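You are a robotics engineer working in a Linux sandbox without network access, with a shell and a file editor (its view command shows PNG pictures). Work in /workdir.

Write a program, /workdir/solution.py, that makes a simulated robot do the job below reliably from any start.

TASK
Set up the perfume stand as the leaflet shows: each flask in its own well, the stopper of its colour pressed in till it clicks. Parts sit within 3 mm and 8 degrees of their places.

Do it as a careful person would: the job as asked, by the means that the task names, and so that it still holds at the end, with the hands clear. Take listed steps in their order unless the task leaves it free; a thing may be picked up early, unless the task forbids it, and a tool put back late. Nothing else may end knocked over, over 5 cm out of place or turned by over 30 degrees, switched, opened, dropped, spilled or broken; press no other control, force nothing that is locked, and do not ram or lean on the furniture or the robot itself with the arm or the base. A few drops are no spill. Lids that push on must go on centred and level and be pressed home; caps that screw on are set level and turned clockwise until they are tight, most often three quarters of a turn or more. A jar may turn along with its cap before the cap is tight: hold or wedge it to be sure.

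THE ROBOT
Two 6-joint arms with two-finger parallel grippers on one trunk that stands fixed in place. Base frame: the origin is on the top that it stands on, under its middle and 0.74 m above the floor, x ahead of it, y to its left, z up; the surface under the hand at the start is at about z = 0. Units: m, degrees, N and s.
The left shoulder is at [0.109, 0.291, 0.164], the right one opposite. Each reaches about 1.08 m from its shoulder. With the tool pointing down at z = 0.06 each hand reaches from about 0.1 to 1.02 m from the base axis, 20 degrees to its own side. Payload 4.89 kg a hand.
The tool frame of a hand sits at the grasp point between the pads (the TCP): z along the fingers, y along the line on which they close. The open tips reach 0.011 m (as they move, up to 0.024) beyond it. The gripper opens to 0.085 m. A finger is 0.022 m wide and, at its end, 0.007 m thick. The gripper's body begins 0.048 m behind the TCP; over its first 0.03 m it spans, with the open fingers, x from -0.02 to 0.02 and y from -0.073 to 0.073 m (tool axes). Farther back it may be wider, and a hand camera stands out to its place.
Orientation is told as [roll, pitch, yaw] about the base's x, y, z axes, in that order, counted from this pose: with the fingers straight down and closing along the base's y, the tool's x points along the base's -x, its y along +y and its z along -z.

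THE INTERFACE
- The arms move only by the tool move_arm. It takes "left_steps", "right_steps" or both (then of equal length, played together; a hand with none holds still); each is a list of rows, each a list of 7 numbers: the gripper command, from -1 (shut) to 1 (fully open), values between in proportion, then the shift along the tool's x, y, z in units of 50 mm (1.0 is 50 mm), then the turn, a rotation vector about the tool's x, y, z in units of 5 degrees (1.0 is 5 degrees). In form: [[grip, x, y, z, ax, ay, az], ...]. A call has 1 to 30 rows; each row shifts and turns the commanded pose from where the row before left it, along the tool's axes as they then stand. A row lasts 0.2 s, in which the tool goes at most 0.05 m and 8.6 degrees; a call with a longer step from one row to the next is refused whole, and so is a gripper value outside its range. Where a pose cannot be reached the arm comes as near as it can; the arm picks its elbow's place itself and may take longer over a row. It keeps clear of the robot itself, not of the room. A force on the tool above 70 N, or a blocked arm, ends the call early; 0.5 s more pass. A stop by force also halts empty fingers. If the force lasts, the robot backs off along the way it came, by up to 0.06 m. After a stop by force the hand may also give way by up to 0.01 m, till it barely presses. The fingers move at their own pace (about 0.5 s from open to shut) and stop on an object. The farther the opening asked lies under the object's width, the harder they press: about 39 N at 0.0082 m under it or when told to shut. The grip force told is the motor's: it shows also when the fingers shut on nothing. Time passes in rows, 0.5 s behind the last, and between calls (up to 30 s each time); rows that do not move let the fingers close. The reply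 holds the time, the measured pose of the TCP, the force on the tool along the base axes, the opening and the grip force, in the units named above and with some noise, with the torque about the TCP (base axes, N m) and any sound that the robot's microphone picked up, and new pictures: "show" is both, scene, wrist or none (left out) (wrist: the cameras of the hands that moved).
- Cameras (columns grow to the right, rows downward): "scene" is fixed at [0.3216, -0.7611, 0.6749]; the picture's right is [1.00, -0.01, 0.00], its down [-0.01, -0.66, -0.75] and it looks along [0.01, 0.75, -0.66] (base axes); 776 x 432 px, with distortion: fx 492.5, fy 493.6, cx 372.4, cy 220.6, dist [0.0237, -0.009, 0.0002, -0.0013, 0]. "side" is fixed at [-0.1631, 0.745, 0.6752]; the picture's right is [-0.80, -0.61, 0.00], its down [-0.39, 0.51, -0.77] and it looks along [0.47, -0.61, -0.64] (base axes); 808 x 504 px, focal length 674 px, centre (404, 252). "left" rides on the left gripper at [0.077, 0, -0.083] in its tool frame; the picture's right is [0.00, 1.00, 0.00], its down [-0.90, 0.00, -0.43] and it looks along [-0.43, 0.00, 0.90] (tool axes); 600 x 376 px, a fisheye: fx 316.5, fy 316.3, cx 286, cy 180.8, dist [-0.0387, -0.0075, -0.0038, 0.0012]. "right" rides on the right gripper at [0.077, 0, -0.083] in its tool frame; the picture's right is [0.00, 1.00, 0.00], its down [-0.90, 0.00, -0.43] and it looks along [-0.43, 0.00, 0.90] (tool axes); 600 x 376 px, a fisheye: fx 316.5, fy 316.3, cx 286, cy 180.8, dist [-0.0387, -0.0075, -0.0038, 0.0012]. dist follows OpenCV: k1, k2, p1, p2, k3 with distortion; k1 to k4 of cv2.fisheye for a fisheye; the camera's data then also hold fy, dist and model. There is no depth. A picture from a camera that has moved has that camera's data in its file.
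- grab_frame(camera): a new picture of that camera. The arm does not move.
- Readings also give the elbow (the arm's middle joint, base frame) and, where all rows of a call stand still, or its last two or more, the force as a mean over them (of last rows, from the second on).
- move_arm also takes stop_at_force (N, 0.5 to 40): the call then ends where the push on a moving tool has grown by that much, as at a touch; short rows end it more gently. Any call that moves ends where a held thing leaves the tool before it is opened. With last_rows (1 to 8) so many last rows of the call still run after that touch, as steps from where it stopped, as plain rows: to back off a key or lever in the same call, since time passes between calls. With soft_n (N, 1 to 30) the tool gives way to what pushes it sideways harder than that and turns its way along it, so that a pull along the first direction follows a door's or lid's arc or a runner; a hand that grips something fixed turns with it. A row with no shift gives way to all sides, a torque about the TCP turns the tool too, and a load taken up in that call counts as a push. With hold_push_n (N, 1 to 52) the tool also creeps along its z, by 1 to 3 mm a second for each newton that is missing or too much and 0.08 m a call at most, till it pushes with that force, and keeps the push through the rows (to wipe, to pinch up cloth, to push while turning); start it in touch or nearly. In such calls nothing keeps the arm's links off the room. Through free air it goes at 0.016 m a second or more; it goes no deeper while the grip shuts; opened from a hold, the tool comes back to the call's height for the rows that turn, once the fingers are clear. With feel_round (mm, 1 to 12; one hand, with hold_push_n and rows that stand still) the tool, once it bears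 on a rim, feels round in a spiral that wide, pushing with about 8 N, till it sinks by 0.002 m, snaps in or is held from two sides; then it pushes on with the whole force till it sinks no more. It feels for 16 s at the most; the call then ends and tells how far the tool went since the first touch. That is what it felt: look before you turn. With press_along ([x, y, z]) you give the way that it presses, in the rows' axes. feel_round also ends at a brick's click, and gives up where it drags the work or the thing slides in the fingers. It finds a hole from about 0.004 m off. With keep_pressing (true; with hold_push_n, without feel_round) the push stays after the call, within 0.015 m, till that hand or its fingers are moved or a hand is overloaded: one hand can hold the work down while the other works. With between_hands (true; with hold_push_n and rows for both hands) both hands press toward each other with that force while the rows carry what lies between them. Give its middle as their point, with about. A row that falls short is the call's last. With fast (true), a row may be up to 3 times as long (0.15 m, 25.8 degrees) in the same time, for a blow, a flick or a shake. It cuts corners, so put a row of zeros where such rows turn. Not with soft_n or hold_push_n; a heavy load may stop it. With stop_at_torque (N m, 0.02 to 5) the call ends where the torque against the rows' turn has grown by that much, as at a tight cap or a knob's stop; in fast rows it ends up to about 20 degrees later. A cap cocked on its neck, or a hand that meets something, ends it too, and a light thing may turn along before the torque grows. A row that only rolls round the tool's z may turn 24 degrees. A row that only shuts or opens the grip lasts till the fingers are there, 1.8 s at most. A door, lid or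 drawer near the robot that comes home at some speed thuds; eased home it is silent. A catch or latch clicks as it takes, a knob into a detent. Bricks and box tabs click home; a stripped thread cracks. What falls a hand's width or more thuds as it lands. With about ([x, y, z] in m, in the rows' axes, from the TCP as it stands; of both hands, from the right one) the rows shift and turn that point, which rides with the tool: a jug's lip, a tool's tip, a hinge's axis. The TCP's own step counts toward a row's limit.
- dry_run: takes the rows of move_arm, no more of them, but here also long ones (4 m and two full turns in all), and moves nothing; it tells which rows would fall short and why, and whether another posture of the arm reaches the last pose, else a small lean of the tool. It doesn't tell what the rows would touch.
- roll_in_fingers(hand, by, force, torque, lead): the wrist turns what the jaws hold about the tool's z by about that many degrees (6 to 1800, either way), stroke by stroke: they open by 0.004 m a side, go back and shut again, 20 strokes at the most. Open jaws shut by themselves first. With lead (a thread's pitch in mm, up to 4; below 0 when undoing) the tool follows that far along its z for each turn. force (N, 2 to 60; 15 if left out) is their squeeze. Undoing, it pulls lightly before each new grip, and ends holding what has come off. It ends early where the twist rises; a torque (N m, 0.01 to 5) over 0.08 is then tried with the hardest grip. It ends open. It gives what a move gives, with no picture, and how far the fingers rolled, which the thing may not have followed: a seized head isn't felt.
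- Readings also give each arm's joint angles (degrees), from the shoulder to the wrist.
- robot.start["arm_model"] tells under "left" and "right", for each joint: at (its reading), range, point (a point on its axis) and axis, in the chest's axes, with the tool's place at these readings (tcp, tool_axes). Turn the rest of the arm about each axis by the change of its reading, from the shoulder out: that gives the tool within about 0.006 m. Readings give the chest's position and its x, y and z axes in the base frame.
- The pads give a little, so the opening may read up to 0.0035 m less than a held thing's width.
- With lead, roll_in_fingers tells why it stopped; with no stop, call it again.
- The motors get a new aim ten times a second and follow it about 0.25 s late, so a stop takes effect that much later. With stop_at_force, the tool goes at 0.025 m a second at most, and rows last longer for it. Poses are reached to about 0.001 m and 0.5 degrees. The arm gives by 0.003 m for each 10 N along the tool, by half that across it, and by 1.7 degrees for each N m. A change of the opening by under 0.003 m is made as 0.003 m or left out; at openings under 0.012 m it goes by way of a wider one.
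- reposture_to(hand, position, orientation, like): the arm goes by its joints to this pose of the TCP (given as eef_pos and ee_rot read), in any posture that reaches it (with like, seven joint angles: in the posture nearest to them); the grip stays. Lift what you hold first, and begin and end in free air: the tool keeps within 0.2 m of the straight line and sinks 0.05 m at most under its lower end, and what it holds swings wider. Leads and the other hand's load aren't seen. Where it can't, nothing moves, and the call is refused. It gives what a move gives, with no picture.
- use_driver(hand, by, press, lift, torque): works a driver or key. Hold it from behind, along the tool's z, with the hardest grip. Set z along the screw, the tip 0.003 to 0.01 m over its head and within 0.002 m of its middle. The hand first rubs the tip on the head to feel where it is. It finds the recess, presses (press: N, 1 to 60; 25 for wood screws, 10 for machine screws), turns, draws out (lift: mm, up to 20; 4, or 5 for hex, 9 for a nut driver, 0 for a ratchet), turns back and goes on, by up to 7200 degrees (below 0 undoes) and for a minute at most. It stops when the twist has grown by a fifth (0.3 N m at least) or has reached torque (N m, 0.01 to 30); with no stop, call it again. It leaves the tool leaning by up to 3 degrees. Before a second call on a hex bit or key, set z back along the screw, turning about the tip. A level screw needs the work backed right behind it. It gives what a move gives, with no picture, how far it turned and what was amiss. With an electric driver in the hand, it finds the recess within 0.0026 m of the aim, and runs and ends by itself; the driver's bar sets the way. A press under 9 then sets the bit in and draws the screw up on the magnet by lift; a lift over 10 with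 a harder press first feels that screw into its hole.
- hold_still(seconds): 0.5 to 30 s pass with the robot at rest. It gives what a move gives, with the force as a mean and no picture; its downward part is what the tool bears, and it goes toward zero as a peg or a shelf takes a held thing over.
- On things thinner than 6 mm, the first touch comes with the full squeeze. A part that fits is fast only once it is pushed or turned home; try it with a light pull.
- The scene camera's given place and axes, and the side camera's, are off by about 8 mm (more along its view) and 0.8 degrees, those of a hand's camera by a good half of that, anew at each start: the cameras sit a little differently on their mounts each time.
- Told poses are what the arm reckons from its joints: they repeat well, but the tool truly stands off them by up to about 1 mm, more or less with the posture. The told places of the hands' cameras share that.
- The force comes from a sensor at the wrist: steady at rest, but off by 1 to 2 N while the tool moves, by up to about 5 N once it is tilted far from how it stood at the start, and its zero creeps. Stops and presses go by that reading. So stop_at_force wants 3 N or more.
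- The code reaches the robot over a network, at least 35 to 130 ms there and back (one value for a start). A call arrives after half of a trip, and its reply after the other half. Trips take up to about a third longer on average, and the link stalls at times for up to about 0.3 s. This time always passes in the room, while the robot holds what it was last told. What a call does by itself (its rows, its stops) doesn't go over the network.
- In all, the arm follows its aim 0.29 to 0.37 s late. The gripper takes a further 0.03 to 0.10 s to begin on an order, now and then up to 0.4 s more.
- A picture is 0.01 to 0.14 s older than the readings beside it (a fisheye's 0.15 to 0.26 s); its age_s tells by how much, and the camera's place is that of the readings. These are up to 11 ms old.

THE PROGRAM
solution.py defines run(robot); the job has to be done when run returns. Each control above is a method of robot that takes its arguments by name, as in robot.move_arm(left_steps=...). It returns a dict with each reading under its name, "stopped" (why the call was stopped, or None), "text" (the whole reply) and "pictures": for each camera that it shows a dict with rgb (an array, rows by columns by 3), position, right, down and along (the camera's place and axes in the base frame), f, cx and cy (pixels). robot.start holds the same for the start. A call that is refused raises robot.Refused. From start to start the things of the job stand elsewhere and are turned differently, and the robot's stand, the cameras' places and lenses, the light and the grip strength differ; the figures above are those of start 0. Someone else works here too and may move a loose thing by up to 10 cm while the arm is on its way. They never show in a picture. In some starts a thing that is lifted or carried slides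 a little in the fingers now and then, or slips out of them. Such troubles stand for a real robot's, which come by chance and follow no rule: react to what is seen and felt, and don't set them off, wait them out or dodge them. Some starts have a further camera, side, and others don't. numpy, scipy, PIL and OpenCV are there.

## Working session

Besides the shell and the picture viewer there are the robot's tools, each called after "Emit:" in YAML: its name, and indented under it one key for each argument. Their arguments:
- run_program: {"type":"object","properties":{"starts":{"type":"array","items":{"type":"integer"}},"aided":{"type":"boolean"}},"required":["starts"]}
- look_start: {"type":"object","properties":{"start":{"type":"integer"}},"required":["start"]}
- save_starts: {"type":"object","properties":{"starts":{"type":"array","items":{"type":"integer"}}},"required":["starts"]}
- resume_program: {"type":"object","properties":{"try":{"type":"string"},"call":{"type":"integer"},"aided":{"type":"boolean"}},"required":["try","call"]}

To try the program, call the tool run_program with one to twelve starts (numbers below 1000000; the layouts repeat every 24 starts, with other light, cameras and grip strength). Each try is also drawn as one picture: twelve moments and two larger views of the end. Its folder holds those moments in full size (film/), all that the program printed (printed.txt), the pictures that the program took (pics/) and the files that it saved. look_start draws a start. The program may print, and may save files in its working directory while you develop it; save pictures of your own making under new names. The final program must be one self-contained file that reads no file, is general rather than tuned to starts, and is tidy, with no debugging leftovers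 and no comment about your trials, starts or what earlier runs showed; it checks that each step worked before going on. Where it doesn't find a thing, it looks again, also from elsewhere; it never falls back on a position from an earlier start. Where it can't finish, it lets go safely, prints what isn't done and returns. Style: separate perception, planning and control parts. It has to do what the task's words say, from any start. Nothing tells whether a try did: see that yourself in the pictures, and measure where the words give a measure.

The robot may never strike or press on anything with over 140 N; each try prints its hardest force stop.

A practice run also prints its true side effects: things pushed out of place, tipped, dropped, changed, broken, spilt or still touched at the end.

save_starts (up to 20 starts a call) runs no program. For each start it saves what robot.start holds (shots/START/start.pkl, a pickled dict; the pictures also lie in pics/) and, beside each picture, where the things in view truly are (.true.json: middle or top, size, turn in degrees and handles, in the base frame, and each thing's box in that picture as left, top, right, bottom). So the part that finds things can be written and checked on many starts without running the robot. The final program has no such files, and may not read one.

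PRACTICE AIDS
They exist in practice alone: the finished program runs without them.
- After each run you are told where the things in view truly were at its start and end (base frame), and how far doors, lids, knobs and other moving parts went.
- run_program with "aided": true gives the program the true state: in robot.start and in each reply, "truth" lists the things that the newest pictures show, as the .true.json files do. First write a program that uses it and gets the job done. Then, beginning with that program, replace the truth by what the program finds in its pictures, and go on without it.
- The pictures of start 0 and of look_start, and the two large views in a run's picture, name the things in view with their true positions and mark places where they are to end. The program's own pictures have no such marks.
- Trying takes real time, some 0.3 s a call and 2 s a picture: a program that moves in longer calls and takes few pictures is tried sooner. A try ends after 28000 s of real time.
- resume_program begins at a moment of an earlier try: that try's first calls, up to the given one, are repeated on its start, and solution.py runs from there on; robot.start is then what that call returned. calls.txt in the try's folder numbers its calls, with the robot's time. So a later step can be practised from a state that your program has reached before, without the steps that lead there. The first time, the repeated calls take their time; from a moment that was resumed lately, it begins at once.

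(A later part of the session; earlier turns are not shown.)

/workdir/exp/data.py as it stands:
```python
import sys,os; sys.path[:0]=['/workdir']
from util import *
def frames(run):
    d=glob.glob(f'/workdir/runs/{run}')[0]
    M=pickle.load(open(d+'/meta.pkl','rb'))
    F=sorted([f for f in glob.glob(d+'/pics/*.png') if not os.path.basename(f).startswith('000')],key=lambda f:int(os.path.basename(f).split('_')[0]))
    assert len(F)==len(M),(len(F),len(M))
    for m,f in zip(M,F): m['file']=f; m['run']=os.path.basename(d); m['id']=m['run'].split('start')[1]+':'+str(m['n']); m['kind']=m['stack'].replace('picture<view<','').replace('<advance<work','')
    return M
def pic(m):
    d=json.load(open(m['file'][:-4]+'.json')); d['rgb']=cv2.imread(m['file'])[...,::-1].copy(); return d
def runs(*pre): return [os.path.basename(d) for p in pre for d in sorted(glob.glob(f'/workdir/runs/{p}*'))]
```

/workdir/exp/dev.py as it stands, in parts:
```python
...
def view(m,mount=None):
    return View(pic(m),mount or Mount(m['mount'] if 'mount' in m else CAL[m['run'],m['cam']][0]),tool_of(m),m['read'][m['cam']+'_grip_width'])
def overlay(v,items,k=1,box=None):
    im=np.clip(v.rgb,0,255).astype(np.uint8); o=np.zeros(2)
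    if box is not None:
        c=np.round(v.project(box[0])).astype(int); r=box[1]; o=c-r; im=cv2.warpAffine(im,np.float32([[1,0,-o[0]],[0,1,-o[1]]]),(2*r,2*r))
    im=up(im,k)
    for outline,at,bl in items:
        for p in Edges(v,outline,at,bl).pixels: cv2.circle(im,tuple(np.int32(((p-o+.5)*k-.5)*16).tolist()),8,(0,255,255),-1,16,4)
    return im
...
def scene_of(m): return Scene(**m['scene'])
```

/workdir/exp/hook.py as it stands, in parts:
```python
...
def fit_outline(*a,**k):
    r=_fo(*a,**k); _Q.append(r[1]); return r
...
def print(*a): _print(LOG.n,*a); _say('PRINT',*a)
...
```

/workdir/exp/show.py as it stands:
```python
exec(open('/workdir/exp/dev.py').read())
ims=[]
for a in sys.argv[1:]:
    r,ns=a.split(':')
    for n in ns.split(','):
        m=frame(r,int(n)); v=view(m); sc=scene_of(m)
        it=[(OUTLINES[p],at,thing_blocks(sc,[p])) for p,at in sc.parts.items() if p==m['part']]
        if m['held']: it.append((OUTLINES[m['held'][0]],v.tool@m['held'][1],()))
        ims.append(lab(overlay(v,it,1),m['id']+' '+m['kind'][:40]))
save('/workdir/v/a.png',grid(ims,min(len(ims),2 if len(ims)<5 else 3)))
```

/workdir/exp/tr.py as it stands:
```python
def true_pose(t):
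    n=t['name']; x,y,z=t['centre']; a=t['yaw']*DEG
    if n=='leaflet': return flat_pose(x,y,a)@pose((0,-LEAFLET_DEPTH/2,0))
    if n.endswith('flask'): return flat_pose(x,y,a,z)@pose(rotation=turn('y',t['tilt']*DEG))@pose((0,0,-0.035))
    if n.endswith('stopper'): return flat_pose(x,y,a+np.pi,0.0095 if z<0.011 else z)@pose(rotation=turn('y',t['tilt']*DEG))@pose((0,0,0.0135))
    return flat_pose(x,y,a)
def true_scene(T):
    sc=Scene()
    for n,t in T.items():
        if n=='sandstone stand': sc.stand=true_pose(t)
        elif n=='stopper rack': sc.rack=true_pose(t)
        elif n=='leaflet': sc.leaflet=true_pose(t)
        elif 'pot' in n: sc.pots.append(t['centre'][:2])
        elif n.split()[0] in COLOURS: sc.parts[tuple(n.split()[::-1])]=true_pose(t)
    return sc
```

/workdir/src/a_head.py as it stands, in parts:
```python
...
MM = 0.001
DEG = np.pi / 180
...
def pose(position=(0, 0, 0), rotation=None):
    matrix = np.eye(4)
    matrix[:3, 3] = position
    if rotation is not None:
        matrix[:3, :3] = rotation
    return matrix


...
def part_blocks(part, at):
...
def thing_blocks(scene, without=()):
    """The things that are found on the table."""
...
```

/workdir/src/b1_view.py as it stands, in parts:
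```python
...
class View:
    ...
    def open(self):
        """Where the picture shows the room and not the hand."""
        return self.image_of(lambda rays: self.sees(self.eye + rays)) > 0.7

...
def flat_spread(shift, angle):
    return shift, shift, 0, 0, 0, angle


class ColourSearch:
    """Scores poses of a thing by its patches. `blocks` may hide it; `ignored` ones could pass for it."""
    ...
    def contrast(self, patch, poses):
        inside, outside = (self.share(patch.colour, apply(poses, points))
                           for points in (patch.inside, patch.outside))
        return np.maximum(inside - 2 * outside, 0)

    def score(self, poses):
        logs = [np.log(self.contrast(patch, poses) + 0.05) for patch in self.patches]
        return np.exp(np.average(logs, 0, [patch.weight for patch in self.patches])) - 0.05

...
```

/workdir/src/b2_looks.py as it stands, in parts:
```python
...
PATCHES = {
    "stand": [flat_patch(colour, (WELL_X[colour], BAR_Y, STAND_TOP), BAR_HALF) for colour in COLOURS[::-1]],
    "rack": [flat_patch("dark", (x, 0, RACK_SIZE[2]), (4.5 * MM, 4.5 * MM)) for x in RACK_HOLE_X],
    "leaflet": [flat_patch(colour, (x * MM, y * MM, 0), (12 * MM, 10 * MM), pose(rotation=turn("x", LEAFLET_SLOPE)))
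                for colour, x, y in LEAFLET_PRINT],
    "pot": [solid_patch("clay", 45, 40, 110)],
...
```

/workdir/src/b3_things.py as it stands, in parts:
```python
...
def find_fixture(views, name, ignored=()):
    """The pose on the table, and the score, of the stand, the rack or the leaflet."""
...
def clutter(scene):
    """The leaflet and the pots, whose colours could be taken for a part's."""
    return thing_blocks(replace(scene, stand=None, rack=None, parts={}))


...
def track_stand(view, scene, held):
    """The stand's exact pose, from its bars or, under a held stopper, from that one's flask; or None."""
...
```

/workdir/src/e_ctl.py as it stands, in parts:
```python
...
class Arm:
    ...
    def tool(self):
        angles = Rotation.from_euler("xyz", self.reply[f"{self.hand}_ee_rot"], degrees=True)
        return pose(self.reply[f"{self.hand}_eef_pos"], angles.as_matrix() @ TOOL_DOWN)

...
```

```bash
cd /workdir && cat src/e_ctl.py src/f_job.py
```

```text
# ======================================================================================
# CONTROL
# ======================================================================================

FULL_OPENING = 85 * MM
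ROW_SHIFT, ROW_TURN, ROWS_PER_CALL = 50 * MM, 5 * DEG, 30


class Arm:
    """One arm: keeps its commanded pose, sends rows and reads what comes back."""

    def __init__(self, robot, hand):
        self.robot, self.hand = robot, hand
        self.reply = robot.start
        self.aim = self.tool
        self.opening = self.width

    @property
    def tool(self):
        angles = Rotation.from_euler("xyz", self.reply[f"{self.hand}_ee_rot"], degrees=True)
        return pose(self.reply[f"{self.hand}_eef_pos"], angles.as_matrix() @ TOOL_DOWN)

    @property
    def force(self):
        return np.array(self.reply[f"{self.hand}_force"])

    @property
    def width(self):
        return self.reply[f"{self.hand}_grip_width"]

    @property
    def holds_something(self):
        return self.width > self.opening + 1.5 * MM

    @property
    def heard(self):
        return str(self.reply.get("heard") or "")

    def send(self, tools, **options):
        """One call through the given poses. Tells why it was stopped, or None."""
        grip = float(np.clip(2 * self.opening / FULL_OPENING - 1, -1, 1))
        rows, last = [], self.aim
        for tool in tools:
            shift, spin = step_between(last, tool)
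            rows.append([grip] + np.r_[shift / ROW_SHIFT, spin / ROW_TURN].tolist())
            last = tool
        self.reply = self.robot.move_arm(**{f"{self.hand}_steps": rows}, **options)
        self.aim = self.tool if self.reply["stopped"] else last
        return self.reply["stopped"]

    def follow(self, tools, stride):
        """Along closely spaced poses through free air, easing in and out."""
        kept = [self.aim]
        for index, (tool, ahead) in enumerate(zip(tools, tools[1:])):
            distance, angle = gap_between(kept[-1], ahead)
            if distance > stride or angle > 7.5 * DEG or index in (0, len(tools) - 2):
                kept.append(tool)
        kept = kept[1:] + [tools[-1]]
        for first in range(0, len(kept), ROWS_PER_CALL):
            distance, angle = self._reach(kept[first:first + ROWS_PER_CALL])
        if distance > 0.6 * MM or angle > 0.35 * DEG:
            self._reach(kept[-1:])

    def _reach(self, tools):
        """One call in free air. The aim is then taken from the readings, so that no error adds up."""
        stopped = self.send(tools)
        if stopped:
            raise Setback(f"the {self.hand} arm {stopped.split(';')[0]}")
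        self.aim = self.tool
        distance, angle = gap_between(self.aim, tools[-1])
        if distance > 8 * MM or angle > 3 * DEG:
            raise Setback(f"the {self.hand} arm fell short")
        return distance, angle

    def line(self, goal, stride=20 * MM):
        self.follow(line_between(self.aim, goal, stride / 2, 3.5 * DEG), stride)

    def feel(self, goal, force=5.0, stride=4 * MM):
        """Straight and slowly toward a pose. True if a touch ended the move."""
        tools = line_between(self.aim, goal, stride)
        return any(self.send(tools[first:first + ROWS_PER_CALL], stop_at_force=force)
                   for first in range(0, len(tools), ROWS_PER_CALL))

    def feel_round(self):
        """Lets a held part that bears on a rim find its hole."""
        self.send([self.aim] * 3, hold_push_n=8, feel_round=4)
        self.aim = self.tool

    def rub(self, shift):
        """Presses lightly on what lies under the fingertips, and moves them over it."""
        tools = line_between(self.aim, shifted(self.aim, shift), 2 * MM)
        self.send([self.aim] * 5 + list(tools), hold_push_n=5)
        self.aim = self.tool

    def grip(self, opening):
        """Sets the fingers and waits till they are at rest."""
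        self.opening = opening
        for _ in range(3):
            before = self.width
            self.send([self.aim])
            if abs(self.width - opening) < 2 * MM or abs(self.width - before) < 0.5 * MM:
                break

    def picture(self):
        """A picture from the hand, once the arm has been still for longer than its age."""
        self.send([self.aim])
        return self.robot.grab_frame(camera=self.hand)["pictures"][self.hand]


# ======================================================================================
# THE JOB
# ======================================================================================

SAFE_HEIGHT = 0.38
TRAVEL_OPENING = 33 * MM
# Points on the left hand's side of the table, each with the hand's turn in degrees.
SURVEY_POINTS = ((0.5, 0.44, 90), (0.42, 0.36, 0), (0.44, 0.06, 0), (0.2, 0.04, 0), (0.24, 0.32, 0))
# Views of the stand: distance, then lean and turn in degrees.
CALIBRATION_LOOKS = ((0.19, 0, 90), (0.32, 15, 20), (0.19, 0, -90), (0.26, 30, -60))
CLOSE_RANGE, SEARCH_RANGE, SURVEY_RANGE = 0.18, 0.3, 0.48
PRESS_LIMIT = 48.0
TRIES_PER_PART = 14


class Job:
    """The steps of the job, each checked, and what to do when one of them fails."""

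    def __init__(self, robot):
        self.troubles = Setback, robot.Refused
        self.arms = {hand: Arm(robot, hand) for hand in HANDS}
        self.arm = self.arms["right"]
        self.mounts = {hand: Mount() for hand in HANDS}
        self.scene = Scene()
        self.last_seen = {}
        self.held = None
        self.pressed, self.done = set(), set()
        self.tries = dict.fromkeys(PARTS, 0)
        self.mishaps = []
        self.rng = np.random.default_rng(0)

    # ---- getting about

    def space(self):
        other = self.arms[other_hand(self.arm.hand)]
        opening = self.arm.width if self.held else max(self.arm.width, self.arm.opening)
        return Space(self.arm.hand, other.aim, scene_blocks(self.scene), opening, self.held)

    def travel(self, goal):
        try:
            self.arm.follow(self.space().route(self.arm.aim, goal, self.rng, bool(self.held)),
                            30 * MM if self.held else 43 * MM)
        except Setback:
            self.mishaps.append((self.arm.hand, goal))
            raise

    def park(self):
        self.travel(parked_tool(self.arm.hand))

    def use(self, hand):
        """Only one arm works at a time; the other one is parked."""
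        if hand != self.arm.hand:
            self.park()
            self.arm = self.arms[hand]

    def bias(self, hand, tools):
        """Keep to the arm at work, and away from poses at which something has gone wrong."""
        cost = np.full(len(tools), 0.0 if hand == self.arm.hand else 0.5)
        for other, tool in self.mishaps:
            apart = np.abs(tools - tool)
            alike = (apart[:, :3, 3].max(axis=1) < 0.06) & (apart[:, :3, :3].max(axis=(1, 2)) < 0.2)
            cost += 1.5 * alike * (other == hand)
        return cost

    # ---- looking

    def view(self):
        picture = self.arm.picture()
        return View(picture, self.mounts[self.arm.hand], self.arm.tool, self.arm.width)

    def look(self, target, distance, lean=0.0, yaw=None):
        """A list with one view of a point; it is empty if the hand finds no place to look from."""
        for tool in plan_looks(self.space(), self.arm.aim, np.array(target), distance, lean, yaw):
            with contextlib.suppress(*self.troubles):
                self.travel(tool)
                return [self.view()]
        return []

    def look_around(self, target, distance):
        """Views of a point from three sides."""
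        yaws = self.rng.uniform(-np.pi, np.pi) + np.array([0, 120, 240]) * DEG
        return [view for yaw in yaws for view in self.look(target, distance, 32 * DEG, yaw)]

    def look_over(self, name, distance, lean):
        """Views of the stand or the rack from its two long sides; notes where the two now are."""
        at = getattr(self.scene, name)
        views = [view for yaw in (90, -90) for view in
                 self.look(at[:3, 3] + UP * FLASK_HEIGHT, distance, lean, yaw_of(at) + yaw * DEG)]
        if not views:
            raise Setback(f"the {name} cannot be looked at")
        update_boxes(views, self.scene)
        return views

    def survey(self, scatter):
        """Views of the whole table, from both hands; `scatter` varies where from."""
        views = []
        for hand in (self.arm.hand, other_hand(self.arm.hand)):
            self.use(hand)
            side = 1 if hand == "left" else -1
            for x, y, yaw in SURVEY_POINTS:
                dx, dy, lean, spin = scatter * self.rng.uniform(-1, 1, 4) * (0.08, 0.1, 0.5, np.pi)
                views += self.look((x + dx, side * y + dy, 0), SURVEY_RANGE, abs(lean), side * yaw * DEG + spin)
        return views

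    def prepare(self, scatter):
        """Clears the arms away, finds the things, and measures how each hand's camera sits."""
        for arm in self.arms.values():
            arm.line(shifted(arm.aim, UP * max(0.0, SAFE_HEIGHT - arm.aim[2, 3])), 40 * MM)
            arm.grip(TRAVEL_OPENING)
        self.use(other_hand(self.arm.hand))
        views = self.survey(scatter)
        self.scene = read_landmarks(views)
        for hand in (self.arm.hand, other_hand(self.arm.hand)):
            self.use(hand)
            stand = self.scene.stand
            for distance, lean, yaw in CALIBRATION_LOOKS:
                views += self.look(stand[:3, 3] + UP * STAND_TOP, distance, lean * DEG, yaw_of(stand) + yaw * DEG)
            self.scene.stand = calibrate([view for view in views if view.mount is self.mounts[hand]], stand)
        self.scene = read_scene(views)

    def lose(self, part, at):
        """Notes that a part is not at the pose where it was taken to be."""
        self.scene.parts.pop(part, None)
        self.done.discard(part)
        self.last_seen[part] = middle_of(part, at) * (1, 1, 0) + UP * STAND_TOP

    def search(self, part):
        """Looks for a part around where it last was, then over the whole table."""
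        views = []
        for attempt in range(3):
            if attempt > 0:
                views += self.survey(scatter=attempt - 1)
            elif part in self.last_seen:
                views += self.look_around(self.last_seen.pop(part), SEARCH_RANGE)
            if views:
                update_boxes(views, self.scene)
                home = self.scene.home(part)
                guesses = [home] * int(part[0] == "stopper" and head_shows(views, part, home))
                guesses.append(find_part(views, self.scene, part))
                if any(self.measure(part, at, all_round=True) for at in guesses if at is not None):
                    return
        self.tries[part] += TRIES_PER_PART // 3
        raise Setback(f"the {name_of(part)} is not found")

    def measure(self, part, at, all_round=False):
        """Notes the exact pose of a part that is roughly at `at`; False if it is not seen there.

        One view from above does for a part at rest, unless it lies and `all_round` is asked for.
        """
        standing_flask = part[0] == "flask" and at[2, 2] > 0.9
        from_above = self.scene.rests(part, at) and (standing_flask or not all_round)
        views = (self.look if from_above else self.look_around)(middle_of(part, at), CLOSE_RANGE)
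        found = measure_part(views, self.scene, part, at) if views else None
        if found is not None:
            self.scene.parts[part] = found
        return found is not None

    def examine(self, part):
        """Measures a part's pose from close by, after a search if it is not where it was."""
        at = self.scene.parts[part]
        if not self.measure(part, at):
            self.lose(part, at)
            self.search(part)

    def confirm(self, part, tolerance=3 * MM):
        """Checks from where the hand stands that a part is still where it was measured."""
        at = self.scene.parts[part]
        found = track_part([self.view()], self.scene, part, at)
        if found is None:
            self.lose(part, at)
            raise Setback(f"the {name_of(part)} is no longer where it was")
        self.scene.parts[part] = found
        if np.linalg.norm(middle_of(part, found) - middle_of(part, at)) > tolerance:
            raise Setback(f"the {name_of(part)} has shifted")

    def check_load(self, view):
        """Measures how the part now sits in the fingers."""
        part, in_hand = self.held
        found = track_held(view, part, in_hand)
        if found is None:
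            raise Setback(f"the {name_of(part)} does not sit well in the fingers")
        self.held = part, found

    def inspect(self):
        """Looks the finished stand over; a stopper that is not at its place is due again, with its flask."""
        views = self.look_over("stand", 0.22, 30 * DEG)
        for colour in COLOURS:
            stopper = "stopper", colour
            if not head_shows(views, stopper, self.scene.home(stopper)):
                self.lose(stopper, self.scene.home(stopper))
                self.done.discard(("flask", colour))

    # ---- taking and setting down

    def descend(self, part, tool):
        """Lowers the empty fingers to a part, and stops if they meet anything before."""
        arm = self.arm
        if arm.feel(tool) and (arm.tool - tool)[2, 3] > 2 * MM:
            self.mishaps.append((arm.hand, tool))
            raise Setback(f"the fingers touched something on the way to the {name_of(part)}")

    def pick(self, part, grasp):
        arm, tool = self.arm, grasp.tool
        arm.grip(grasp.opening)
        self.travel(shifted(tool, UP * LIFT[part[0]]))
        self.confirm(part)
        self.descend(part, tool)
        self.confirm(part)
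        arm.grip(max(0.0, grasp.width - (9 * MM if grasp.width < 30 * MM else 4 * MM)))
        if abs(arm.width - grasp.width) > 2.5 * MM:
            self.mishaps.append((arm.hand, tool))
            raise Setback(f"the fingers did not close on the {name_of(part)}")
        self.held = part, clamped(np.linalg.inv(arm.tool) @ self.scene.parts.pop(part))
        arm.line(shifted(tool, UP * LIFT[part[0]]), 12 * MM)
        if not arm.holds_something:
            raise Setback(f"the {name_of(part)} has slipped out")

    def hover_over_home(self, part, on_stand):
        """Brings the held part over its place, by sight. Gives the tool pose that puts it there."""
        def hover():
            place = self.scene.stand @ on_stand @ np.linalg.inv(self.held[1])
            return shifted(place, UP * LIFT[part[0]])

        for _ in range(4):
            self.travel(hover())
            view = self.view()
            self.check_load(view)
            stand = track_stand(view, self.scene, self.held)
            if stand is None:
                self.travel(shifted(hover(), UP * 0.1))
                update_boxes([self.view()], self.scene)
                continue
            self.scene.move_stand(stand)
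            distance, angle = gap_between(self.arm.tool, hover())
            if distance < 4 * MM and angle < 5 * DEG:
                self.arm.line(hover())
                return shifted(hover(), -UP * LIFT[part[0]])
        self.mishaps.append((self.arm.hand, hover()))
        raise Setback(f"the {name_of(part)} is not seen over its place")

    def release(self, at, opening):
        part, _ = self.held
        self.held = None
        self.scene.parts[part] = at
        self.arm.grip(opening)
        self.arm.line(shifted(self.arm.aim, UP * LIFT[part[0]]), 15 * MM)

    def lay_down(self, goal, opening):
        part, in_hand = self.held
        place = goal @ np.linalg.inv(in_hand)
        self.travel(shifted(place, UP * LIFT[part[0]]))
        self.arm.feel(shifted(place, -UP * 0.5 * MM), 4.0, 3 * MM)
        self.release(goal, opening)

    def seat_flask(self, part, on_stand, opening):
        """Lowers the held flask till it bears on the floor of its well."""
        arm = self.arm
        for _ in range(3):
            place = self.hover_over_home(part, on_stand)
            arm.feel(shifted(place, -UP * 5 * MM), 5.0, 3 * MM)
            if (arm.tool - place)[2, 3] > 4 * MM:
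                arm.feel_round()
            if (arm.tool - place)[2, 3] < 4 * MM:
                self.release(place @ self.held[1], opening)
                return
            arm.line(shifted(place, UP * LIFT["flask"]), 12 * MM)
        raise Setback(f"the {name_of(part)} does not go into its well")

    def insert_stopper(self, part, on_stand, opening):
        """Lowers the held stopper into the neck. Depth is what the camera tells least well, so
        a wand that meets the rim is tried nearer and farther."""
        arm = self.arm
        for depth in (0, 4 * MM, -4 * MM, 8 * MM, -8 * MM):
            place = self.hover_over_home(part, on_stand)
            aside = shifted(place, depth * unit(-(place[:3, :3] @ CAMERA_AT) * (1, 1, 0)))
            arm.line(shifted(aside, UP * LIFT["stopper"]))
            arm.feel(shifted(aside, UP * 3 * MM), 4.0, 3 * MM)
            if (arm.tool - place)[2, 3] < 16 * MM:
                self.release(place @ self.held[1], opening)
                return
            arm.line(shifted(aside, UP * LIFT["stopper"]), 12 * MM)
        raise Setback(f"the {name_of(part)} does not go into the neck")

    def press(self, part):
        """Presses a stopper that stands in its flask till it clicks.

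        One that was pressed before, and bears the whole force again at its place, is home already.
        """
        hand, tool = plan_press(self.scene, part, self.arm.hand, self.arm.aim)
        self.use(hand)
        arm, above = self.arm, shifted(tool, UP * 20 * MM)
        self.travel(above)
        self.confirm(part, 6 * MM)
        arm.grip(0.0)
        free = arm.force[2]
        if arm.feel(shifted(tool, UP * 3 * MM), 5.0, 3 * MM):
            self.lose(part, self.scene.home(part))
            raise Setback(f"the {name_of(part)} stands too high")
        clicked = False
        while not clicked and arm.force[2] - free < PRESS_LIMIT:
            if arm.send([shifted(arm.aim, -UP * 2 * MM)] * 2) or (arm.tool - tool)[2, 3] < -5 * MM:
                self.lose(part, self.scene.home(part))
                raise Setback(f"the fingertips did not bear on the {name_of(part)}")
            clicked = "snap" in arm.heard or "click" in arm.heard
        self.scene.parts[part] = self.scene.home(part)
        arm.line(above, 10 * MM)
        arm.grip(TRAVEL_OPENING)
        pressed_before = part in self.pressed
        self.pressed.add(part)
        self.confirm(part, 5 * MM)
        if not clicked and not pressed_before:
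            raise Setback(f"the {name_of(part)} gave no click")

    def roll_clear(self, part):
        """Rolls a stopper that lies too close to something for the fingers a little away from it."""
        stroke = plan_roll(self.scene, part, self.bias)
        if stroke is None:
            raise Setback(f"no hand can take the {name_of(part)}")
        self.use(stroke.hand)
        arm = self.arm
        arm.grip(0.0)
        self.travel(shifted(stroke.first, UP * ROLL_LIFT))
        self.descend(part, shifted(stroke.first, UP * MM))
        arm.rub((stroke.last - stroke.first)[:3, 3])
        self.scene.parts[part] = stroke.goal
        arm.line(shifted(stroke.last, UP * ROLL_LIFT), 10 * MM)
        self.examine(part)
        if gap_between(self.scene.parts[part], stroke.goal)[0] > gap_between(stroke.first, stroke.last)[0] / 3:
            self.mishaps.append((stroke.hand, stroke.first))

    # ---- the order of things

    def advance(self, part):
        """Takes a part one step toward being done."""
        if part not in self.scene.parts:
            self.search(part)
        elif part not in self.scene.installed():
            self.move(part)
        else:
            (self.press if part[0] == "stopper" else self.examine)(part)
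            if part in self.scene.installed():
                self.done.add(part)

    def move(self, part):
        """Carries a part to its place, or to a spot from where it can be carried there."""
        plan = plan_move(self.scene, part, self.bias)
        self.use(plan.hand if plan else self.arm.hand)
        self.examine(part)
        if part in self.scene.installed():
            return
        plan = plan_move(self.scene, part, self.bias)
        if plan is None:
            self.roll_clear(part)
            return
        self.use(plan.hand)
        self.pick(part, plan.grasp)
        if self.scene.is_home(part, plan.goal):
            self.check_load(self.view())
            insert = self.seat_flask if part[0] == "flask" else self.insert_stopper
            insert(part, np.linalg.inv(self.scene.stand) @ plan.goal, plan.grasp.opening)
        else:
            self.lay_down(plan.goal, plan.grasp.opening)

    def next_part(self):
        """Lost parts first, then flasks, then stoppers; among them, the easiest to get at."""
        def effort(part):
            if part not in self.scene.parts or part in self.scene.installed():
                return -1
            plan = plan_move(self.scene, part, self.bias)
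            return (plan.cost if plan else 50) + max(0, self.tries[part] - 3)

        due = [part for part in PARTS if part not in self.done and self.tries[part] < TRIES_PER_PART]
        lost = [part for part in due if part not in self.scene.parts]
        flasks = [part for part in due if part[0] == "flask"]
        stoppers = [part for part in due if ("flask", part[1]) in self.done]
        return min(lost or flasks or stoppers, key=effort, default=None)

    def free_hand(self):
        """Backs the hand off; what it still holds is set down on a free spot of the table."""
        arm = self.arm
        arm.send([arm.aim] * 2)
        if self.held and not arm.holds_something:
            self.lose(self.held[0], arm.tool @ self.held[1])
            self.held = None
        if not self.held:
            arm.grip(max(arm.width + 6 * MM, 20 * MM) if arm.holds_something else arm.opening)
        rises = [shifted(arm.aim, UP * rise) for rise in (0.01, 0.03, 0.05)]
        arm.line(rises[np.argmax(self.space().clearance_at(rises))], 12 * MM)
        if self.held:
            part, in_hand = self.held
            goal = plan_set_down(self.scene, arm.hand, part, in_hand, arm.tool @ in_hand, arm.width)
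            self.lay_down(goal, arm.width + 10 * MM)
        arm.grip(TRAVEL_OPENING)

    def recover(self):
        """Frees the hand after a setback. As a last resort, a part is lowered where it is and let go."""
        if not any(self.attempt(self.free_hand) for _ in range(3)) and self.held:
            arm, (part, in_hand) = self.arm, self.held
            arm.feel(shifted(arm.aim, -UP * arm.aim[2, 3]), 4.0)
            at = arm.tool @ in_hand
            self.attempt(self.release, at, arm.width + 10 * MM)
            self.lose(part, at)

    def attempt(self, step, *arguments):
        """Runs a step and tells whether it worked."""
        try:
            step(*arguments)
        except self.troubles as trouble:
            print(f"Setback: {trouble}.")
            return False
        return True

    def work(self):
        if not any(self.attempt(self.prepare, scatter) for scatter in (0, 1, 1)):
            return
        while part := self.next_part():
            self.tries[part] += 1
            if not self.attempt(self.advance, part):
                self.recover()
            if len(self.done) == len(PARTS):
                self.inspect()

    def withdraw(self):
        for _ in range(3):
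            if self.attempt(self.park):
                return
            self.recover()


def run(robot):
    job = Job(robot)
    job.attempt(job.work)
    job.attempt(job.withdraw)
    missing = [name_of(part) for part in PARTS if part not in job.done]
    print("Not done: " + ", ".join(missing) + "." if missing else "The perfume stand is set up.")
```

```bash
cd /workdir && cat build.sh lg.sh exp/dev.py; ls exp; cat exp/hook.py 2>/dev/null | head -120
```

```text
#!/bin/bash
cd /workdir
if [ "$1" = final ]; then cat src/*.py > solution.py; else cat src/*.py exp/tr.py exp/logger.py exp/hook.py > solution.py; fi
python -c "import ast;ast.parse(open('solution.py').read())" && wc -l solution.py
#!/bin/bash
# usage: lg.sh run [from to]
awk -v a=${2:-0} -v b=${3:-99999} '/^[0-9]/{n=$1} /^  #/{if(n>=a&&n<=b) print n $0}' /workdir/runs/*$1/log.txt
exec(open('/workdir/exp/data.py').read())
import time
for f in sorted(glob.glob('/workdir/src/[a-d]*.py'))+['/workdir/exp/tr.py']: exec(compile(open(f).read(),f,'exec'))
np.set_printoptions(precision=2,suppress=True,linewidth=200)
def tool_of(m,h=None):
    h=h or m['cam']; return pose(m['read'][h+'_eef_pos'],Rotation.from_euler('xyz',m['read'][h+'_ee_rot'],degrees=True).as_matrix()@TOOL_DOWN)
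CAL=pickle.load(open('/workdir/exp/cal.pkl','rb')) if os.path.exists('/workdir/exp/cal.pkl') else {}
def view(m,mount=None):
    return View(pic(m),mount or Mount(m['mount'] if 'mount' in m else CAL[m['run'],m['cam']][0]),tool_of(m),m['read'][m['cam']+'_grip_width'])
def overlay(v,items,k=1,box=None):
    im=np.clip(v.rgb,0,255).astype(np.uint8); o=np.zeros(2)
    if box is not None:
        c=np.round(v.project(box[0])).astype(int); r=box[1]; o=c-r; im=cv2.warpAffine(im,np.float32([[1,0,-o[0]],[0,1,-o[1]]]),(2*r,2*r))
    im=up(im,k)
    for outline,at,bl in items:
        for p in Edges(v,outline,at,bl).pixels: cv2.circle(im,tuple(np.int32(((p-o+.5)*k-.5)*16).tolist()),8,(0,255,255),-1,16,4)
    return im
def everything(*p): return [m for r in runs(*(p or ('012','013'))) for m in frames(r)]
def frame(run,n): return [m for m in frames('*'+run) if m['n']==n][0]
def scene_of(m): return Scene(**m['scene'])
aid.py
ba.py
base.py
cal.pkl
cam.py
corr5left.npy
data.py
dev.py
drawstuck.py
drops.py
dry_an.py
ed.py
f_job_old.py
faults.py
feas.py
feas2.py
feasmap.py
hook.py
logger.py
m2.py
m3.py
p_box.py
p_cal.py
p_col.py
p_fix.py
p_held.py
p_mem.py
p_pot.py
p_prof.py
p_scene.py
p_seed.py
p_track.py
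p_yaw.py
plot.py
rolls.sh
show.py
simplan.py
summ.py
t_dry.py
t_fing.py
tr.py
why.py
_run=run; _init=Job.__init__
def _i(s,r):
    global JOB; JOB=s; _init(s,r)
Job.__init__=_i
def _say(*a): LOG.f.write('  # '+' '.join(map(str,a))+'\n'); LOG.f.flush()
def _err(part,at):
    t=LOG.T.get(name_of(part))
    if at is None: return 'None'+('' if t is None else f" true {t['centre']} tilt {t['tilt']}")
    c=apply(at,[(0,0,-.0135 if part[0]=='stopper' else .035)])[0]; tilt=np.degrees(np.arccos(min(1,at[2,2])))
    return f"{np.round(c,3).tolist()} tilt {tilt:.0f}"+('' if t is None else f" err {np.round((c-t['centre'])*1000,1).tolist()} dtilt {tilt-t['tilt']:.0f}")
_Q=[]; _B=[None]; _S=[0]; _fo=fit_outline; _bo=best_of; _sh=ColourSearch.share
def fit_outline(*a,**k):
    r=_fo(*a,**k); _Q.append(r[1]); return r
def best_of(f):
    f=list(f); _B[0]=f; return _bo(f)
def _share(*a):
    r=_sh(*a); _S[0]=r[0]; return r
ColourSearch.share=_share
def _wrap(name,show):
    f=globals()[name]
    def g(*a):
        k=len(_Q); r=f(*a); q=_Q[k:]
        d=_B[0] if name=='find_part' else _S[0] if name=='head_shows' else max(q) if name in('track_stand','update_boxes') else (q+[0])[:2]
        _say(name,show(r,d,*a)); return r
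    globals()[name]=g
def _box(n,at):
    t=LOG.T.get(n)
    return 'None' if at is None else f"{np.round(at[:2,3],3).tolist()}"+('' if t is None else f" err {np.round((at[:2,3]-t['centre'][:2])*1000,1).tolist()} {wrap(2*(yaw_of(at)-t['yaw']*DEG))/2/DEG:.1f}")
_wrap('track_part',lambda r,d,v,sc,p,at:f"{name_of(p)} v={len(v)} q={np.round(d,2)} {_err(p,r)}")
_wrap('find_part',lambda r,d,v,sc,p:f"{name_of(p)} {[round(float(s),2) for _,s in d or []]} {_err(p,r)}")
_wrap('track_held',lambda r,d,v,p,ih:f"{name_of(p)} q={np.round(d,2)} {_err(p,None if r is None else v.tool@r)} prior {_err(p,v.tool@ih).split('err')[-1]}")
_wrap('track_stand',lambda r,d,v,sc,h:f"q={d:.2f} {_box('sandstone stand',r)}")
_wrap('update_boxes',lambda r,d,v,sc:f"q={d:.2f} {_box('sandstone stand',sc.stand)} {_box('stopper rack',sc.rack)}")
_wrap('head_shows',lambda r,d,v,p,at:f'{name_of(p)} v={len(v)} {d:.2f}')
_print=print
def print(*a): _print(LOG.n,*a); _say('PRINT',*a)
def run(robot):
    global LOG; LOG=Logged(robot); _run(LOG)
```

```bash
cd /workdir && export OMP_NUM_THREADS=1 && ./lg.sh 022_start86 60 200; cat exp/data.py; cat exp/p_box.py; python exp/show.py 022_start86:110,113,116 2>&1 | tail -3; ls runs | tail -30
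```

```text
79  # update_boxes q=0.80 [0.139, -0.069] err [0.4, 0.5] 0.3 [0.279, -0.369] err [-0.5, 1.3] 0.5
79  # find_part blue stopper [0.53, 0.15, 0.53, 0.04, 0.05] [0.268, -0.259, 0.009] tilt 90 err [1.9, 0.2, -0.5] dtilt -0
79  # find_part green stopper [0.45, 0.14, 0.07, 0.09, 0.47] [0.326, -0.377, 0.009] tilt 90 err [-0.5, -1.1, -0.5] dtilt -0
79  # find_part orange stopper [0.5, 0.2, 0.2, 0.21, 0.16] [0.314, 0.005, 0.009] tilt 90 err [-0.3, 1.3, -0.5] dtilt -0
79  # find_part red stopper [0.49, 0.14, 0.08, 0.02, 0.04] [0.386, -0.33, 0.009] tilt 90 err [0.6, 0.6, -0.5] dtilt -0
79  # find_part blue flask [0.08, 0.33, 0.11, 0.1, 0.33] [0.357, 0.027, 0.035] tilt 0 err [0.6, 1.5, 0.0] dtilt 0
79  # find_part green flask [0.36, 0.2] [0.4, 0.098, 0.035] tilt 0 err [0.6, 0.5, 0.0] dtilt 0
79  # find_part orange flask [0.47, 0.37, 0.26, 0.45, 0.07] [0.231, 0.23, 0.035] tilt 0 err [-0.2, 3.7, 0.0] dtilt 0
79  # find_part red flask [0.31, 0.08, 0.31, 0.07, 0.03] [0.328, 0.173, 0.035] tilt 0 err [-0.2, -0.3, 0.0] dtilt 0
83  # track_part green flask v=1 q=[0.85 0.  ] [0.4, 0.098, 0.035] tilt 0 err [0.6, -0.1, 0.0] dtilt 0
88  # track_part green flask v=1 q=[0.45 0.  ] [0.399, 0.098, 0.035] tilt 0 err [0.4, 0.1, 0.0] dtilt 0
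91  # track_part green flask v=1 q=[0.54 0.  ] [0.399, 0.098, 0.035] tilt 0 err [0.4, 0.3, 0.0] dtilt 0
97  # track_held green flask q=[0.53 0.54] [0.4, 0.098, 0.07] tilt 0 err [-0.3, 1.1, -0.0] dtilt 0 prior  [-0.3, 1.0, -0.2] dtilt 0
98  # PRINT FAULT ('flask', 'green') [0.402 0.098 0.122]
99  # PRINT Setback: the left arm stopped: dropped on purpose.
116  # update_boxes q=0.51 [0.13, -0.068] err [-8.8, 0.8] 0.5 [0.279, -0.369] err [-0.5, 1.3] 0.5
116  # find_part green flask [0.47, 0.34, 0.25] [0.398, 0.094, 0.035] tilt 0 err [-1.7, -3.7, 0.0] dtilt 0
120  # track_part green flask v=1 q=[0.86 0.  ] [0.4, 0.098, 0.035] tilt 0 err [0.3, 0.2, 0.0] dtilt 0
123  # track_part blue flask v=1 q=[0.78 0.  ] [0.356, 0.026, 0.035] tilt 0 err [-0.4, 0.5, 0.0] dtilt 0
128  # track_part blue flask v=1 q=[0.4 0. ] [0.356, 0.027, 0.035] tilt 0 err [-0.2, 0.8, 0.0] dtilt 0
131  # track_part blue flask v=1 q=[0.44 0.  ] [0.356, 0.027, 0.035] tilt 0 err [-0.2, 1.0, 0.0] dtilt 0
137  # track_held blue flask q=[0.46 0.39] [0.357, 0.027, 0.07] tilt 0 err [-0.1, 0.8, 0.4] dtilt 0 prior  [-0.0, 0.7, 0.5] dtilt 0
141  # track_held blue flask q=[0.5  0.39] [0.136, -0.173, 0.088] tilt 0 err [1.2, -0.2, -0.6] dtilt 0 prior  [1.2, -0.3, -0.1] dtilt 0
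141  # track_stand q=0.43 [0.131, -0.068] err [-8.3, 0.6] 0.4
151  # track_held blue flask q=[0.47 0.49] [0.136, -0.174, 0.089] tilt 1 err [2.0, 0.5, -1.1] dtilt -1 prior  [1.9, -0.1, -1.6] dtilt -2
151  # track_stand q=0.41 [0.131, -0.068] err [-8.2, 0.8] 0.5
161  # track_held blue flask q=[0.46 0.5 ] [0.136, -0.174, 0.09] tilt 0 err [2.2, 0.1, -1.2] dtilt -4 prior  [2.3, 0.6, -1.3] dtilt -4
161  # track_stand q=0.42 [0.131, -0.068] err [-8.1, 0.9] 0.4
167  # PRINT Setback: the blue flask does not go into its well.
169  # PRINT FAULT ('flask', 'blue') [ 0.136 -0.174  0.104]
170  # PRINT Setback: the left arm stopped: dropped on purpose.
187  # update_boxes q=0.74 [0.139, -0.068] err [0.2, 0.8] 0.4 [0.276, -0.326] err [-3.0, 44.4] 0.3
187  # find_part blue flask [0.53, 0.53, 0.2, 0.16, 0.19] [0.167, -0.174, 0.048] tilt 90 err [-4.3, 3.2, -0.5] dtilt -0
199  # track_part blue flask v=3 q=[0.46 0.  ] [0.171, -0.177, 0.047] tilt 91 err [0.5, -0.1, -1.5] dtilt 1
import sys,os; sys.path[:0]=['/workdir']
from util import *
def frames(run):
    d=glob.glob(f'/workdir/runs/{run}')[0]
    M=pickle.load(open(d+'/meta.pkl','rb'))
    F=sorted([f for f in glob.glob(d+'/pics/*.png') if not os.path.basename(f).startswith('000')],key=lambda f:int(os.path.basename(f).split('_')[0]))
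    assert len(F)==len(M),(len(F),len(M))
    for m,f in zip(M,F): m['file']=f; m['run']=os.path.basename(d); m['id']=m['run'].split('start')[1]+':'+str(m['n']); m['kind']=m['stack'].replace('picture<view<','').replace('<advance<work','')
    return M
def pic(m):
    d=json.load(open(m['file'][:-4]+'.json')); d['rgb']=cv2.imread(m['file'])[...,::-1].copy(); return d
def runs(*pre): return [os.path.basename(d) for p in pre for d in sorted(glob.glob(f'/workdir/runs/{p}*'))]
exec(open('/workdir/exp/dev.py').read())
def groups(r):
    M=frames(r); G=[]
    for m in M:
        if m['kind'].startswith('look<look_around') and ('inspect' in m['kind'] or 'search' in m['kind']):
            if G and len(G[-1])<3: G[-1].append(m)
            else: G.append([m])
    return [[m for m in M if 'prepare' in m['kind']]]+G[:14]
def one(g):
    V=[view(m) for m in g]; T=true_scene(g[-1]['T']); sc=true_scene(g[-1]['T']); sc.move_stand(sc.stand@flat_pose(0.03,0.04,0.2)); sc.rack=shifted(sc.rack,(0.05,0,0)); t=time.time()
    update_boxes(V,sc)
    return f"{g[-1]['id']} {len(g)} q={update_boxes.debug:.2f} stand {gap_between(sc.stand,T.stand)[0]*1000:.1f} rack {np.linalg.norm((sc.rack-T.rack)[:3,3])*1000:.1f} {time.time()-t:.1f}s heads "+' '.join(f"{(head_shows(V,p,T.home(p)),head_shows.debug)[1]:.2f}" for p in PARTS[4:])
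import multiprocessing as mp
for o in mp.Pool(2).imap(one,[g for r in runs('014') for g in groups(r)]): print(o)
    m=frame(r,int(n)); v=view(m); sc=scene_of(m)
  File "<string>", line 19, in frame
IndexError: list index out of range
017_start58
017_start59
018_start63
018_start64
018_start65
018_start66
018_start67
018_start68
018_start69
018_start76
019_start70
019_start71
019_start72
019_start73
019_start74
019_start75
020_start77
020_start78
020_start79
020_start80
020_start81
020_start82
021_start100
021_start102
022_start83
022_start84
022_start85
022_start86
022_start87
022_start88
```

```bash
cd /workdir && export OMP_NUM_THREADS=1 && cat exp/tr.py && cat > /tmp/t1.py <<'E'
exec(open('/workdir/exp/dev.py').read())
M=frames('022_start86')
G=[m for m in M if 99<m['n']<=116]
print([(m['n'],m['kind']) for m in G])
V=[view(m) for m in G]; sc=scene_of(G[0]); T=true_scene(G[-1]['T'])
print(sc.stand[:2,3]*1000,T.stand[:2,3]*1000)
ims=[overlay(v,[(bar_outline,T.stand,thing_blocks(sc,['stand']))]) for v in V]
cv2.imwrite('/workdir/v/a.png',np.hstack(ims)[...,::-1])
for at in (sc.stand,find_fixture(V,'stand',clutter(sc))[0]):
    for tr in (1500,0):
        r,q=fit_outline(V,bar_outline,at,flat_spread(6*MM,1.5*DEG),thing_blocks(sc,['stand']),trials=tr)
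        print((at-T.stand)[:2,3]*1000,(r-T.stand)[:2,3]*1000,q,ColourSearch(V,PATCHES['stand'],thing_blocks(sc,['stand'])).score(r[None]))
print(find_fixture(V,'stand',clutter(sc))[1])
E
python /tmp/t1.py
```

```text
def true_pose(t):
    n=t['name']; x,y,z=t['centre']; a=t['yaw']*DEG
    if n=='leaflet': return flat_pose(x,y,a)@pose((0,-LEAFLET_DEPTH/2,0))
    if n.endswith('flask'): return flat_pose(x,y,a,z)@pose(rotation=turn('y',t['tilt']*DEG))@pose((0,0,-0.035))
    if n.endswith('stopper'): return flat_pose(x,y,a+np.pi,0.0095 if z<0.011 else z)@pose(rotation=turn('y',t['tilt']*DEG))@pose((0,0,0.0135))
    return flat_pose(x,y,a)
def true_scene(T):
    sc=Scene()
    for n,t in T.items():
        if n=='sandstone stand': sc.stand=true_pose(t)
        elif n=='stopper rack': sc.rack=true_pose(t)
        elif n=='leaflet': sc.leaflet=true_pose(t)
        elif 'pot' in n: sc.pots.append(t['centre'][:2])
        elif n.split()[0] in COLOURS: sc.parts[tuple(n.split()[::-1])]=true_pose(t)
    return sc
[(108, 'look<look_around<search<advance<attempt<work<attempt'), (113, 'look<look_around<search<advance<attempt<work<attempt'), (116, 'look<look_around<search<advance<attempt<work<attempt')]
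[139.37 -68.52] [139. -69.]
[0.37 0.48] [-8.84  0.84] 0.5058905086667084 [0.]
[0.37 0.48] [0.41 0.35] 0.6260662154601055 [0.45]
[ 0.55 -0.32] [-8.68  0.16] 0.5009221890131781 [0.]
[ 0.55 -0.32] [0.49 0.19] 0.6267186765480666 [0.45]
0.4525422426713572
```

View /workdir/v/a.png

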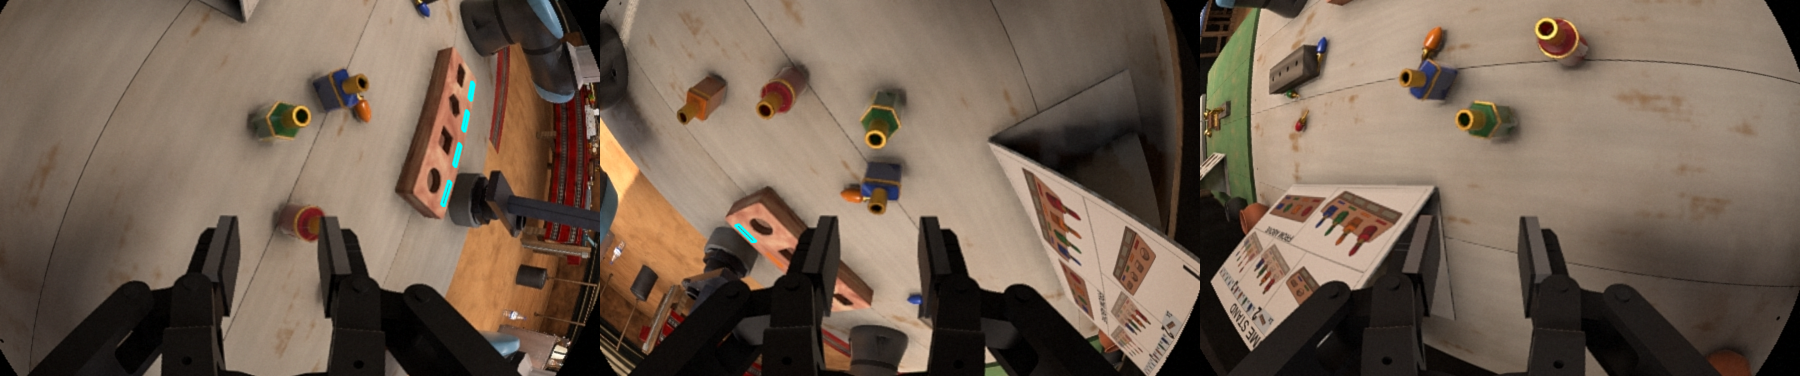

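```bash
cd /workdir && export OMP_NUM_THREADS=1 && cat exp/logger.py && nproc && cat > /tmp/t2.py <<'E'
exec(open('/workdir/exp/dev.py').read())
def one(m):
    v=view(m); sc=scene_of(m); T=true_scene(m['T'])
    if T.stand is None: return None
    part,ih=m['held']
    bl=part_blocks(part,v.tool@ih)+thing_blocks(sc,['stand'])
    st=track_stand(v,sc,m['held'])
    if st is None: return m['id']+' none'
    S=ColourSearch([v],PATCHES['stand'],bl)
    P=np.array([st,st@pose((0,.009,0)),st@pose((0,-.009,0))])
    c=np.array([S.contrast(p,P) for p in S.patches])
    return f"{m['id']} err {np.linalg.norm((st-T.stand)[:2,3])*1000:.1f} true {c[:,0]} max {c.max(0)}"
F=[m for r in runs('017','018','021','022') for m in frames(r) if m['kind'].startswith('hover_over_home<seat')]
print(len(F))
import multiprocessing as mp
for o in mp.Pool(2).imap(one,F): print(o)
E
python /tmp/t2.py > /tmp/o2.txt; head -30 /tmp/o2.txt; echo; awk -F'max' 'NF>1{print $2}' /tmp/o2.txt | tr -d '[]' | sort -n | head -10;  awk -F'max' 'NF>1{print $2}' /tmp/o2.txt | tr -d '[]' | sort -n -k2 | tail -4; awk -F'max' 'NF>1{print $2}' /tmp/o2.txt | tr -d '[]' | sort -n -k3 | tail -4
```

```text
import pickle, sys as _sys, time as _time
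class Logged:
    def __init__(s,r):
        s.r=r; s.start=r.start; s.Refused=r.Refused; s.n=0; s.f=open('log.txt','w'); s.meta=[]; s.last=r.start
        s.T={}; s.note(r.start)
    def note(s,rep):
        for t in rep.get('truth') or []:
            s.T[t['name']+(' L' if 'pot' in t['name'] and t['centre'][1]>0 else '')]=t
    def __getattr__(s,name):
        def call(**k):
            rep=getattr(s.r,name)(**k); s.n+=1; s.note(rep)
            fr=_sys._getframe(1); st=[]; part=None
            while fr and fr.f_code.co_name not in('run','<module>'):
                st.append(fr.f_code.co_name); part=part or fr.f_locals.get('part'); fr=fr.f_back
            st='<'.join(x for x in st if x not in('send','<genexpr>'))
            if name=='grab_frame':
                h=k['camera']; s.f.write(f'{s.n} PIC {h} {part} {st}\n')
                s.meta.append(dict(n=s.n,cam=h,stack=st,part=part,T=dict(s.T),seen=[t['name'] for t in rep.get('truth') or []],read={a:b for a,b in s.last.items() if a[:4] in('left','righ')}))
                s.meta[-1].update(held=JOB.held,scene=pickle.loads(pickle.dumps(JOB.scene.__dict__)))
                for m in s.meta: m['mount']=JOB.mounts[m['cam']].offset
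                pickle.dump(s.meta,open('meta.pkl','wb'))
            elif 'left_eef_pos' in rep:
                s.last=rep; h='left' if 'left_steps' in k else 'right'
                s.f.write(f"{s.n} t={rep['time']} {h[0]} n={len(k.get(h+'_steps',[]))} { {a:b for a,b in k.items() if 'steps' not in a} or ''} {rep[h+'_eef_pos']} {rep[h+'_ee_rot']} F={rep[h+'_force']} w={rep[h+'_grip_width']} {rep.get('heard') or ''} {rep['stopped'] or ''} | {st}\n")
            s.f.flush(); return rep
        return call
1
102
46:100 err 1.4 true [0.6 0.  0.  0. ] max [0.6 0.  0. ]
46:129 err 1.7 true [0.   0.   0.   0.83] max [0.83 0.   0.  ]
46:158 err 1.3 true [0.   0.83 0.83 0.  ] max [0.83 0.   0.  ]
46:189 err 1.2 true [0.   0.   0.83 0.83] max [0.83 0.   0.  ]
52:101 err 0.5 true [0.   0.83 0.83 0.83] max [0.83 0.   0.  ]
52:133 err 0.4 true [0.   0.83 0.83 0.  ] max [0.83 0.   0.  ]
52:162 err 0.4 true [0.83 0.83 0.83 0.83] max [0.83 0.   0.  ]
52:194 err 0.4 true [0.   0.   0.83 0.83] max [0.83 0.   0.  ]
53:103 err 0.2 true [0.83 0.83 0.   0.  ] max [0.83 0.   0.  ]
53:134 err 0.4 true [0.83 0.83 0.83 0.83] max [0.83 0.   0.  ]
53:166 err 0.2 true [0.   0.83 0.83 0.  ] max [0.83 0.   0.  ]
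53:196 err 0.1 true [0.   0.   0.71 0.83] max [0.83 0.   0.  ]
54:106 err 0.3 true [0.83 0.83 0.83 0.83] max [0.83 0.   0.  ]
54:136 err 0.1 true [0.83 0.83 0.06 0.82] max [0.83 0.   0.  ]
54:167 err 0.7 true [0.83 0.78 0.   0.7 ] max [0.83 0.   0.  ]
54:196 err 0.4 true [0.78 0.83 0.71 0.  ] max [0.83 0.   0.  ]
55:102 err 0.6 true [0.78 0.   0.83 0.83] max [0.83 0.   0.  ]
55:132 err 0.2 true [0.83 0.   0.   0.  ] max [0.83 0.   0.  ]
55:136 err 0.2 true [0.83 0.   0.   0.  ] max [0.83 0.   0.  ]
55:165 err 0.4 true [0.83 0.83 0.83 0.83] max [0.83 0.   0.  ]
55:198 err 0.6 true [0.83 0.83 0.83 0.83] max [0.83 0.   0.  ]
55:202 err 0.5 true [0.83 0.83 0.83 0.83] max [0.83 0.   0.  ]
56:101 err 0.3 true [0.83 0.83 0.83 0.83] max [0.83 0.   0.  ]
56:128 err 0.3 true [0.  0.6 0.  0.8] max [0.8 0.  0. ]
56:157 err 0.4 true [0.83 0.83 0.   0.  ] max [0.83 0.   0.  ]
56:188 err 0.4 true [0.   0.8  0.83 0.  ] max [0.83 0.   0.  ]
58:137 err 0.3 true [0.83 0.83 0.83 0.83] max [0.83 0.   0.  ]
58:168 err 0.3 true [0.   0.83 0.83 0.  ] max [0.83 0.   0.  ]
58:198 err 0.3 true [0.   0.83 0.83 0.  ] max [0.83 0.   0.  ]

 0.   0.83 0.  
 0.   0.83 0.  
 0.   0.83 0.  
 0.5 0.  0. 
 0.6 0.  0. 
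 0.71 0.   0.  
 0.8 0.  0. 
 0.83 0.   0.  
 0.83 0.   0.  
 0.83 0.   0.  
 0.83 0.   0.  
 0.   0.83 0.  
 0.   0.83 0.  
 0.   0.83 0.  
 0.83 0.   0.  
 0.83 0.   0.  
 0.83 0.   0.  
 0.83 0.   0.  
```

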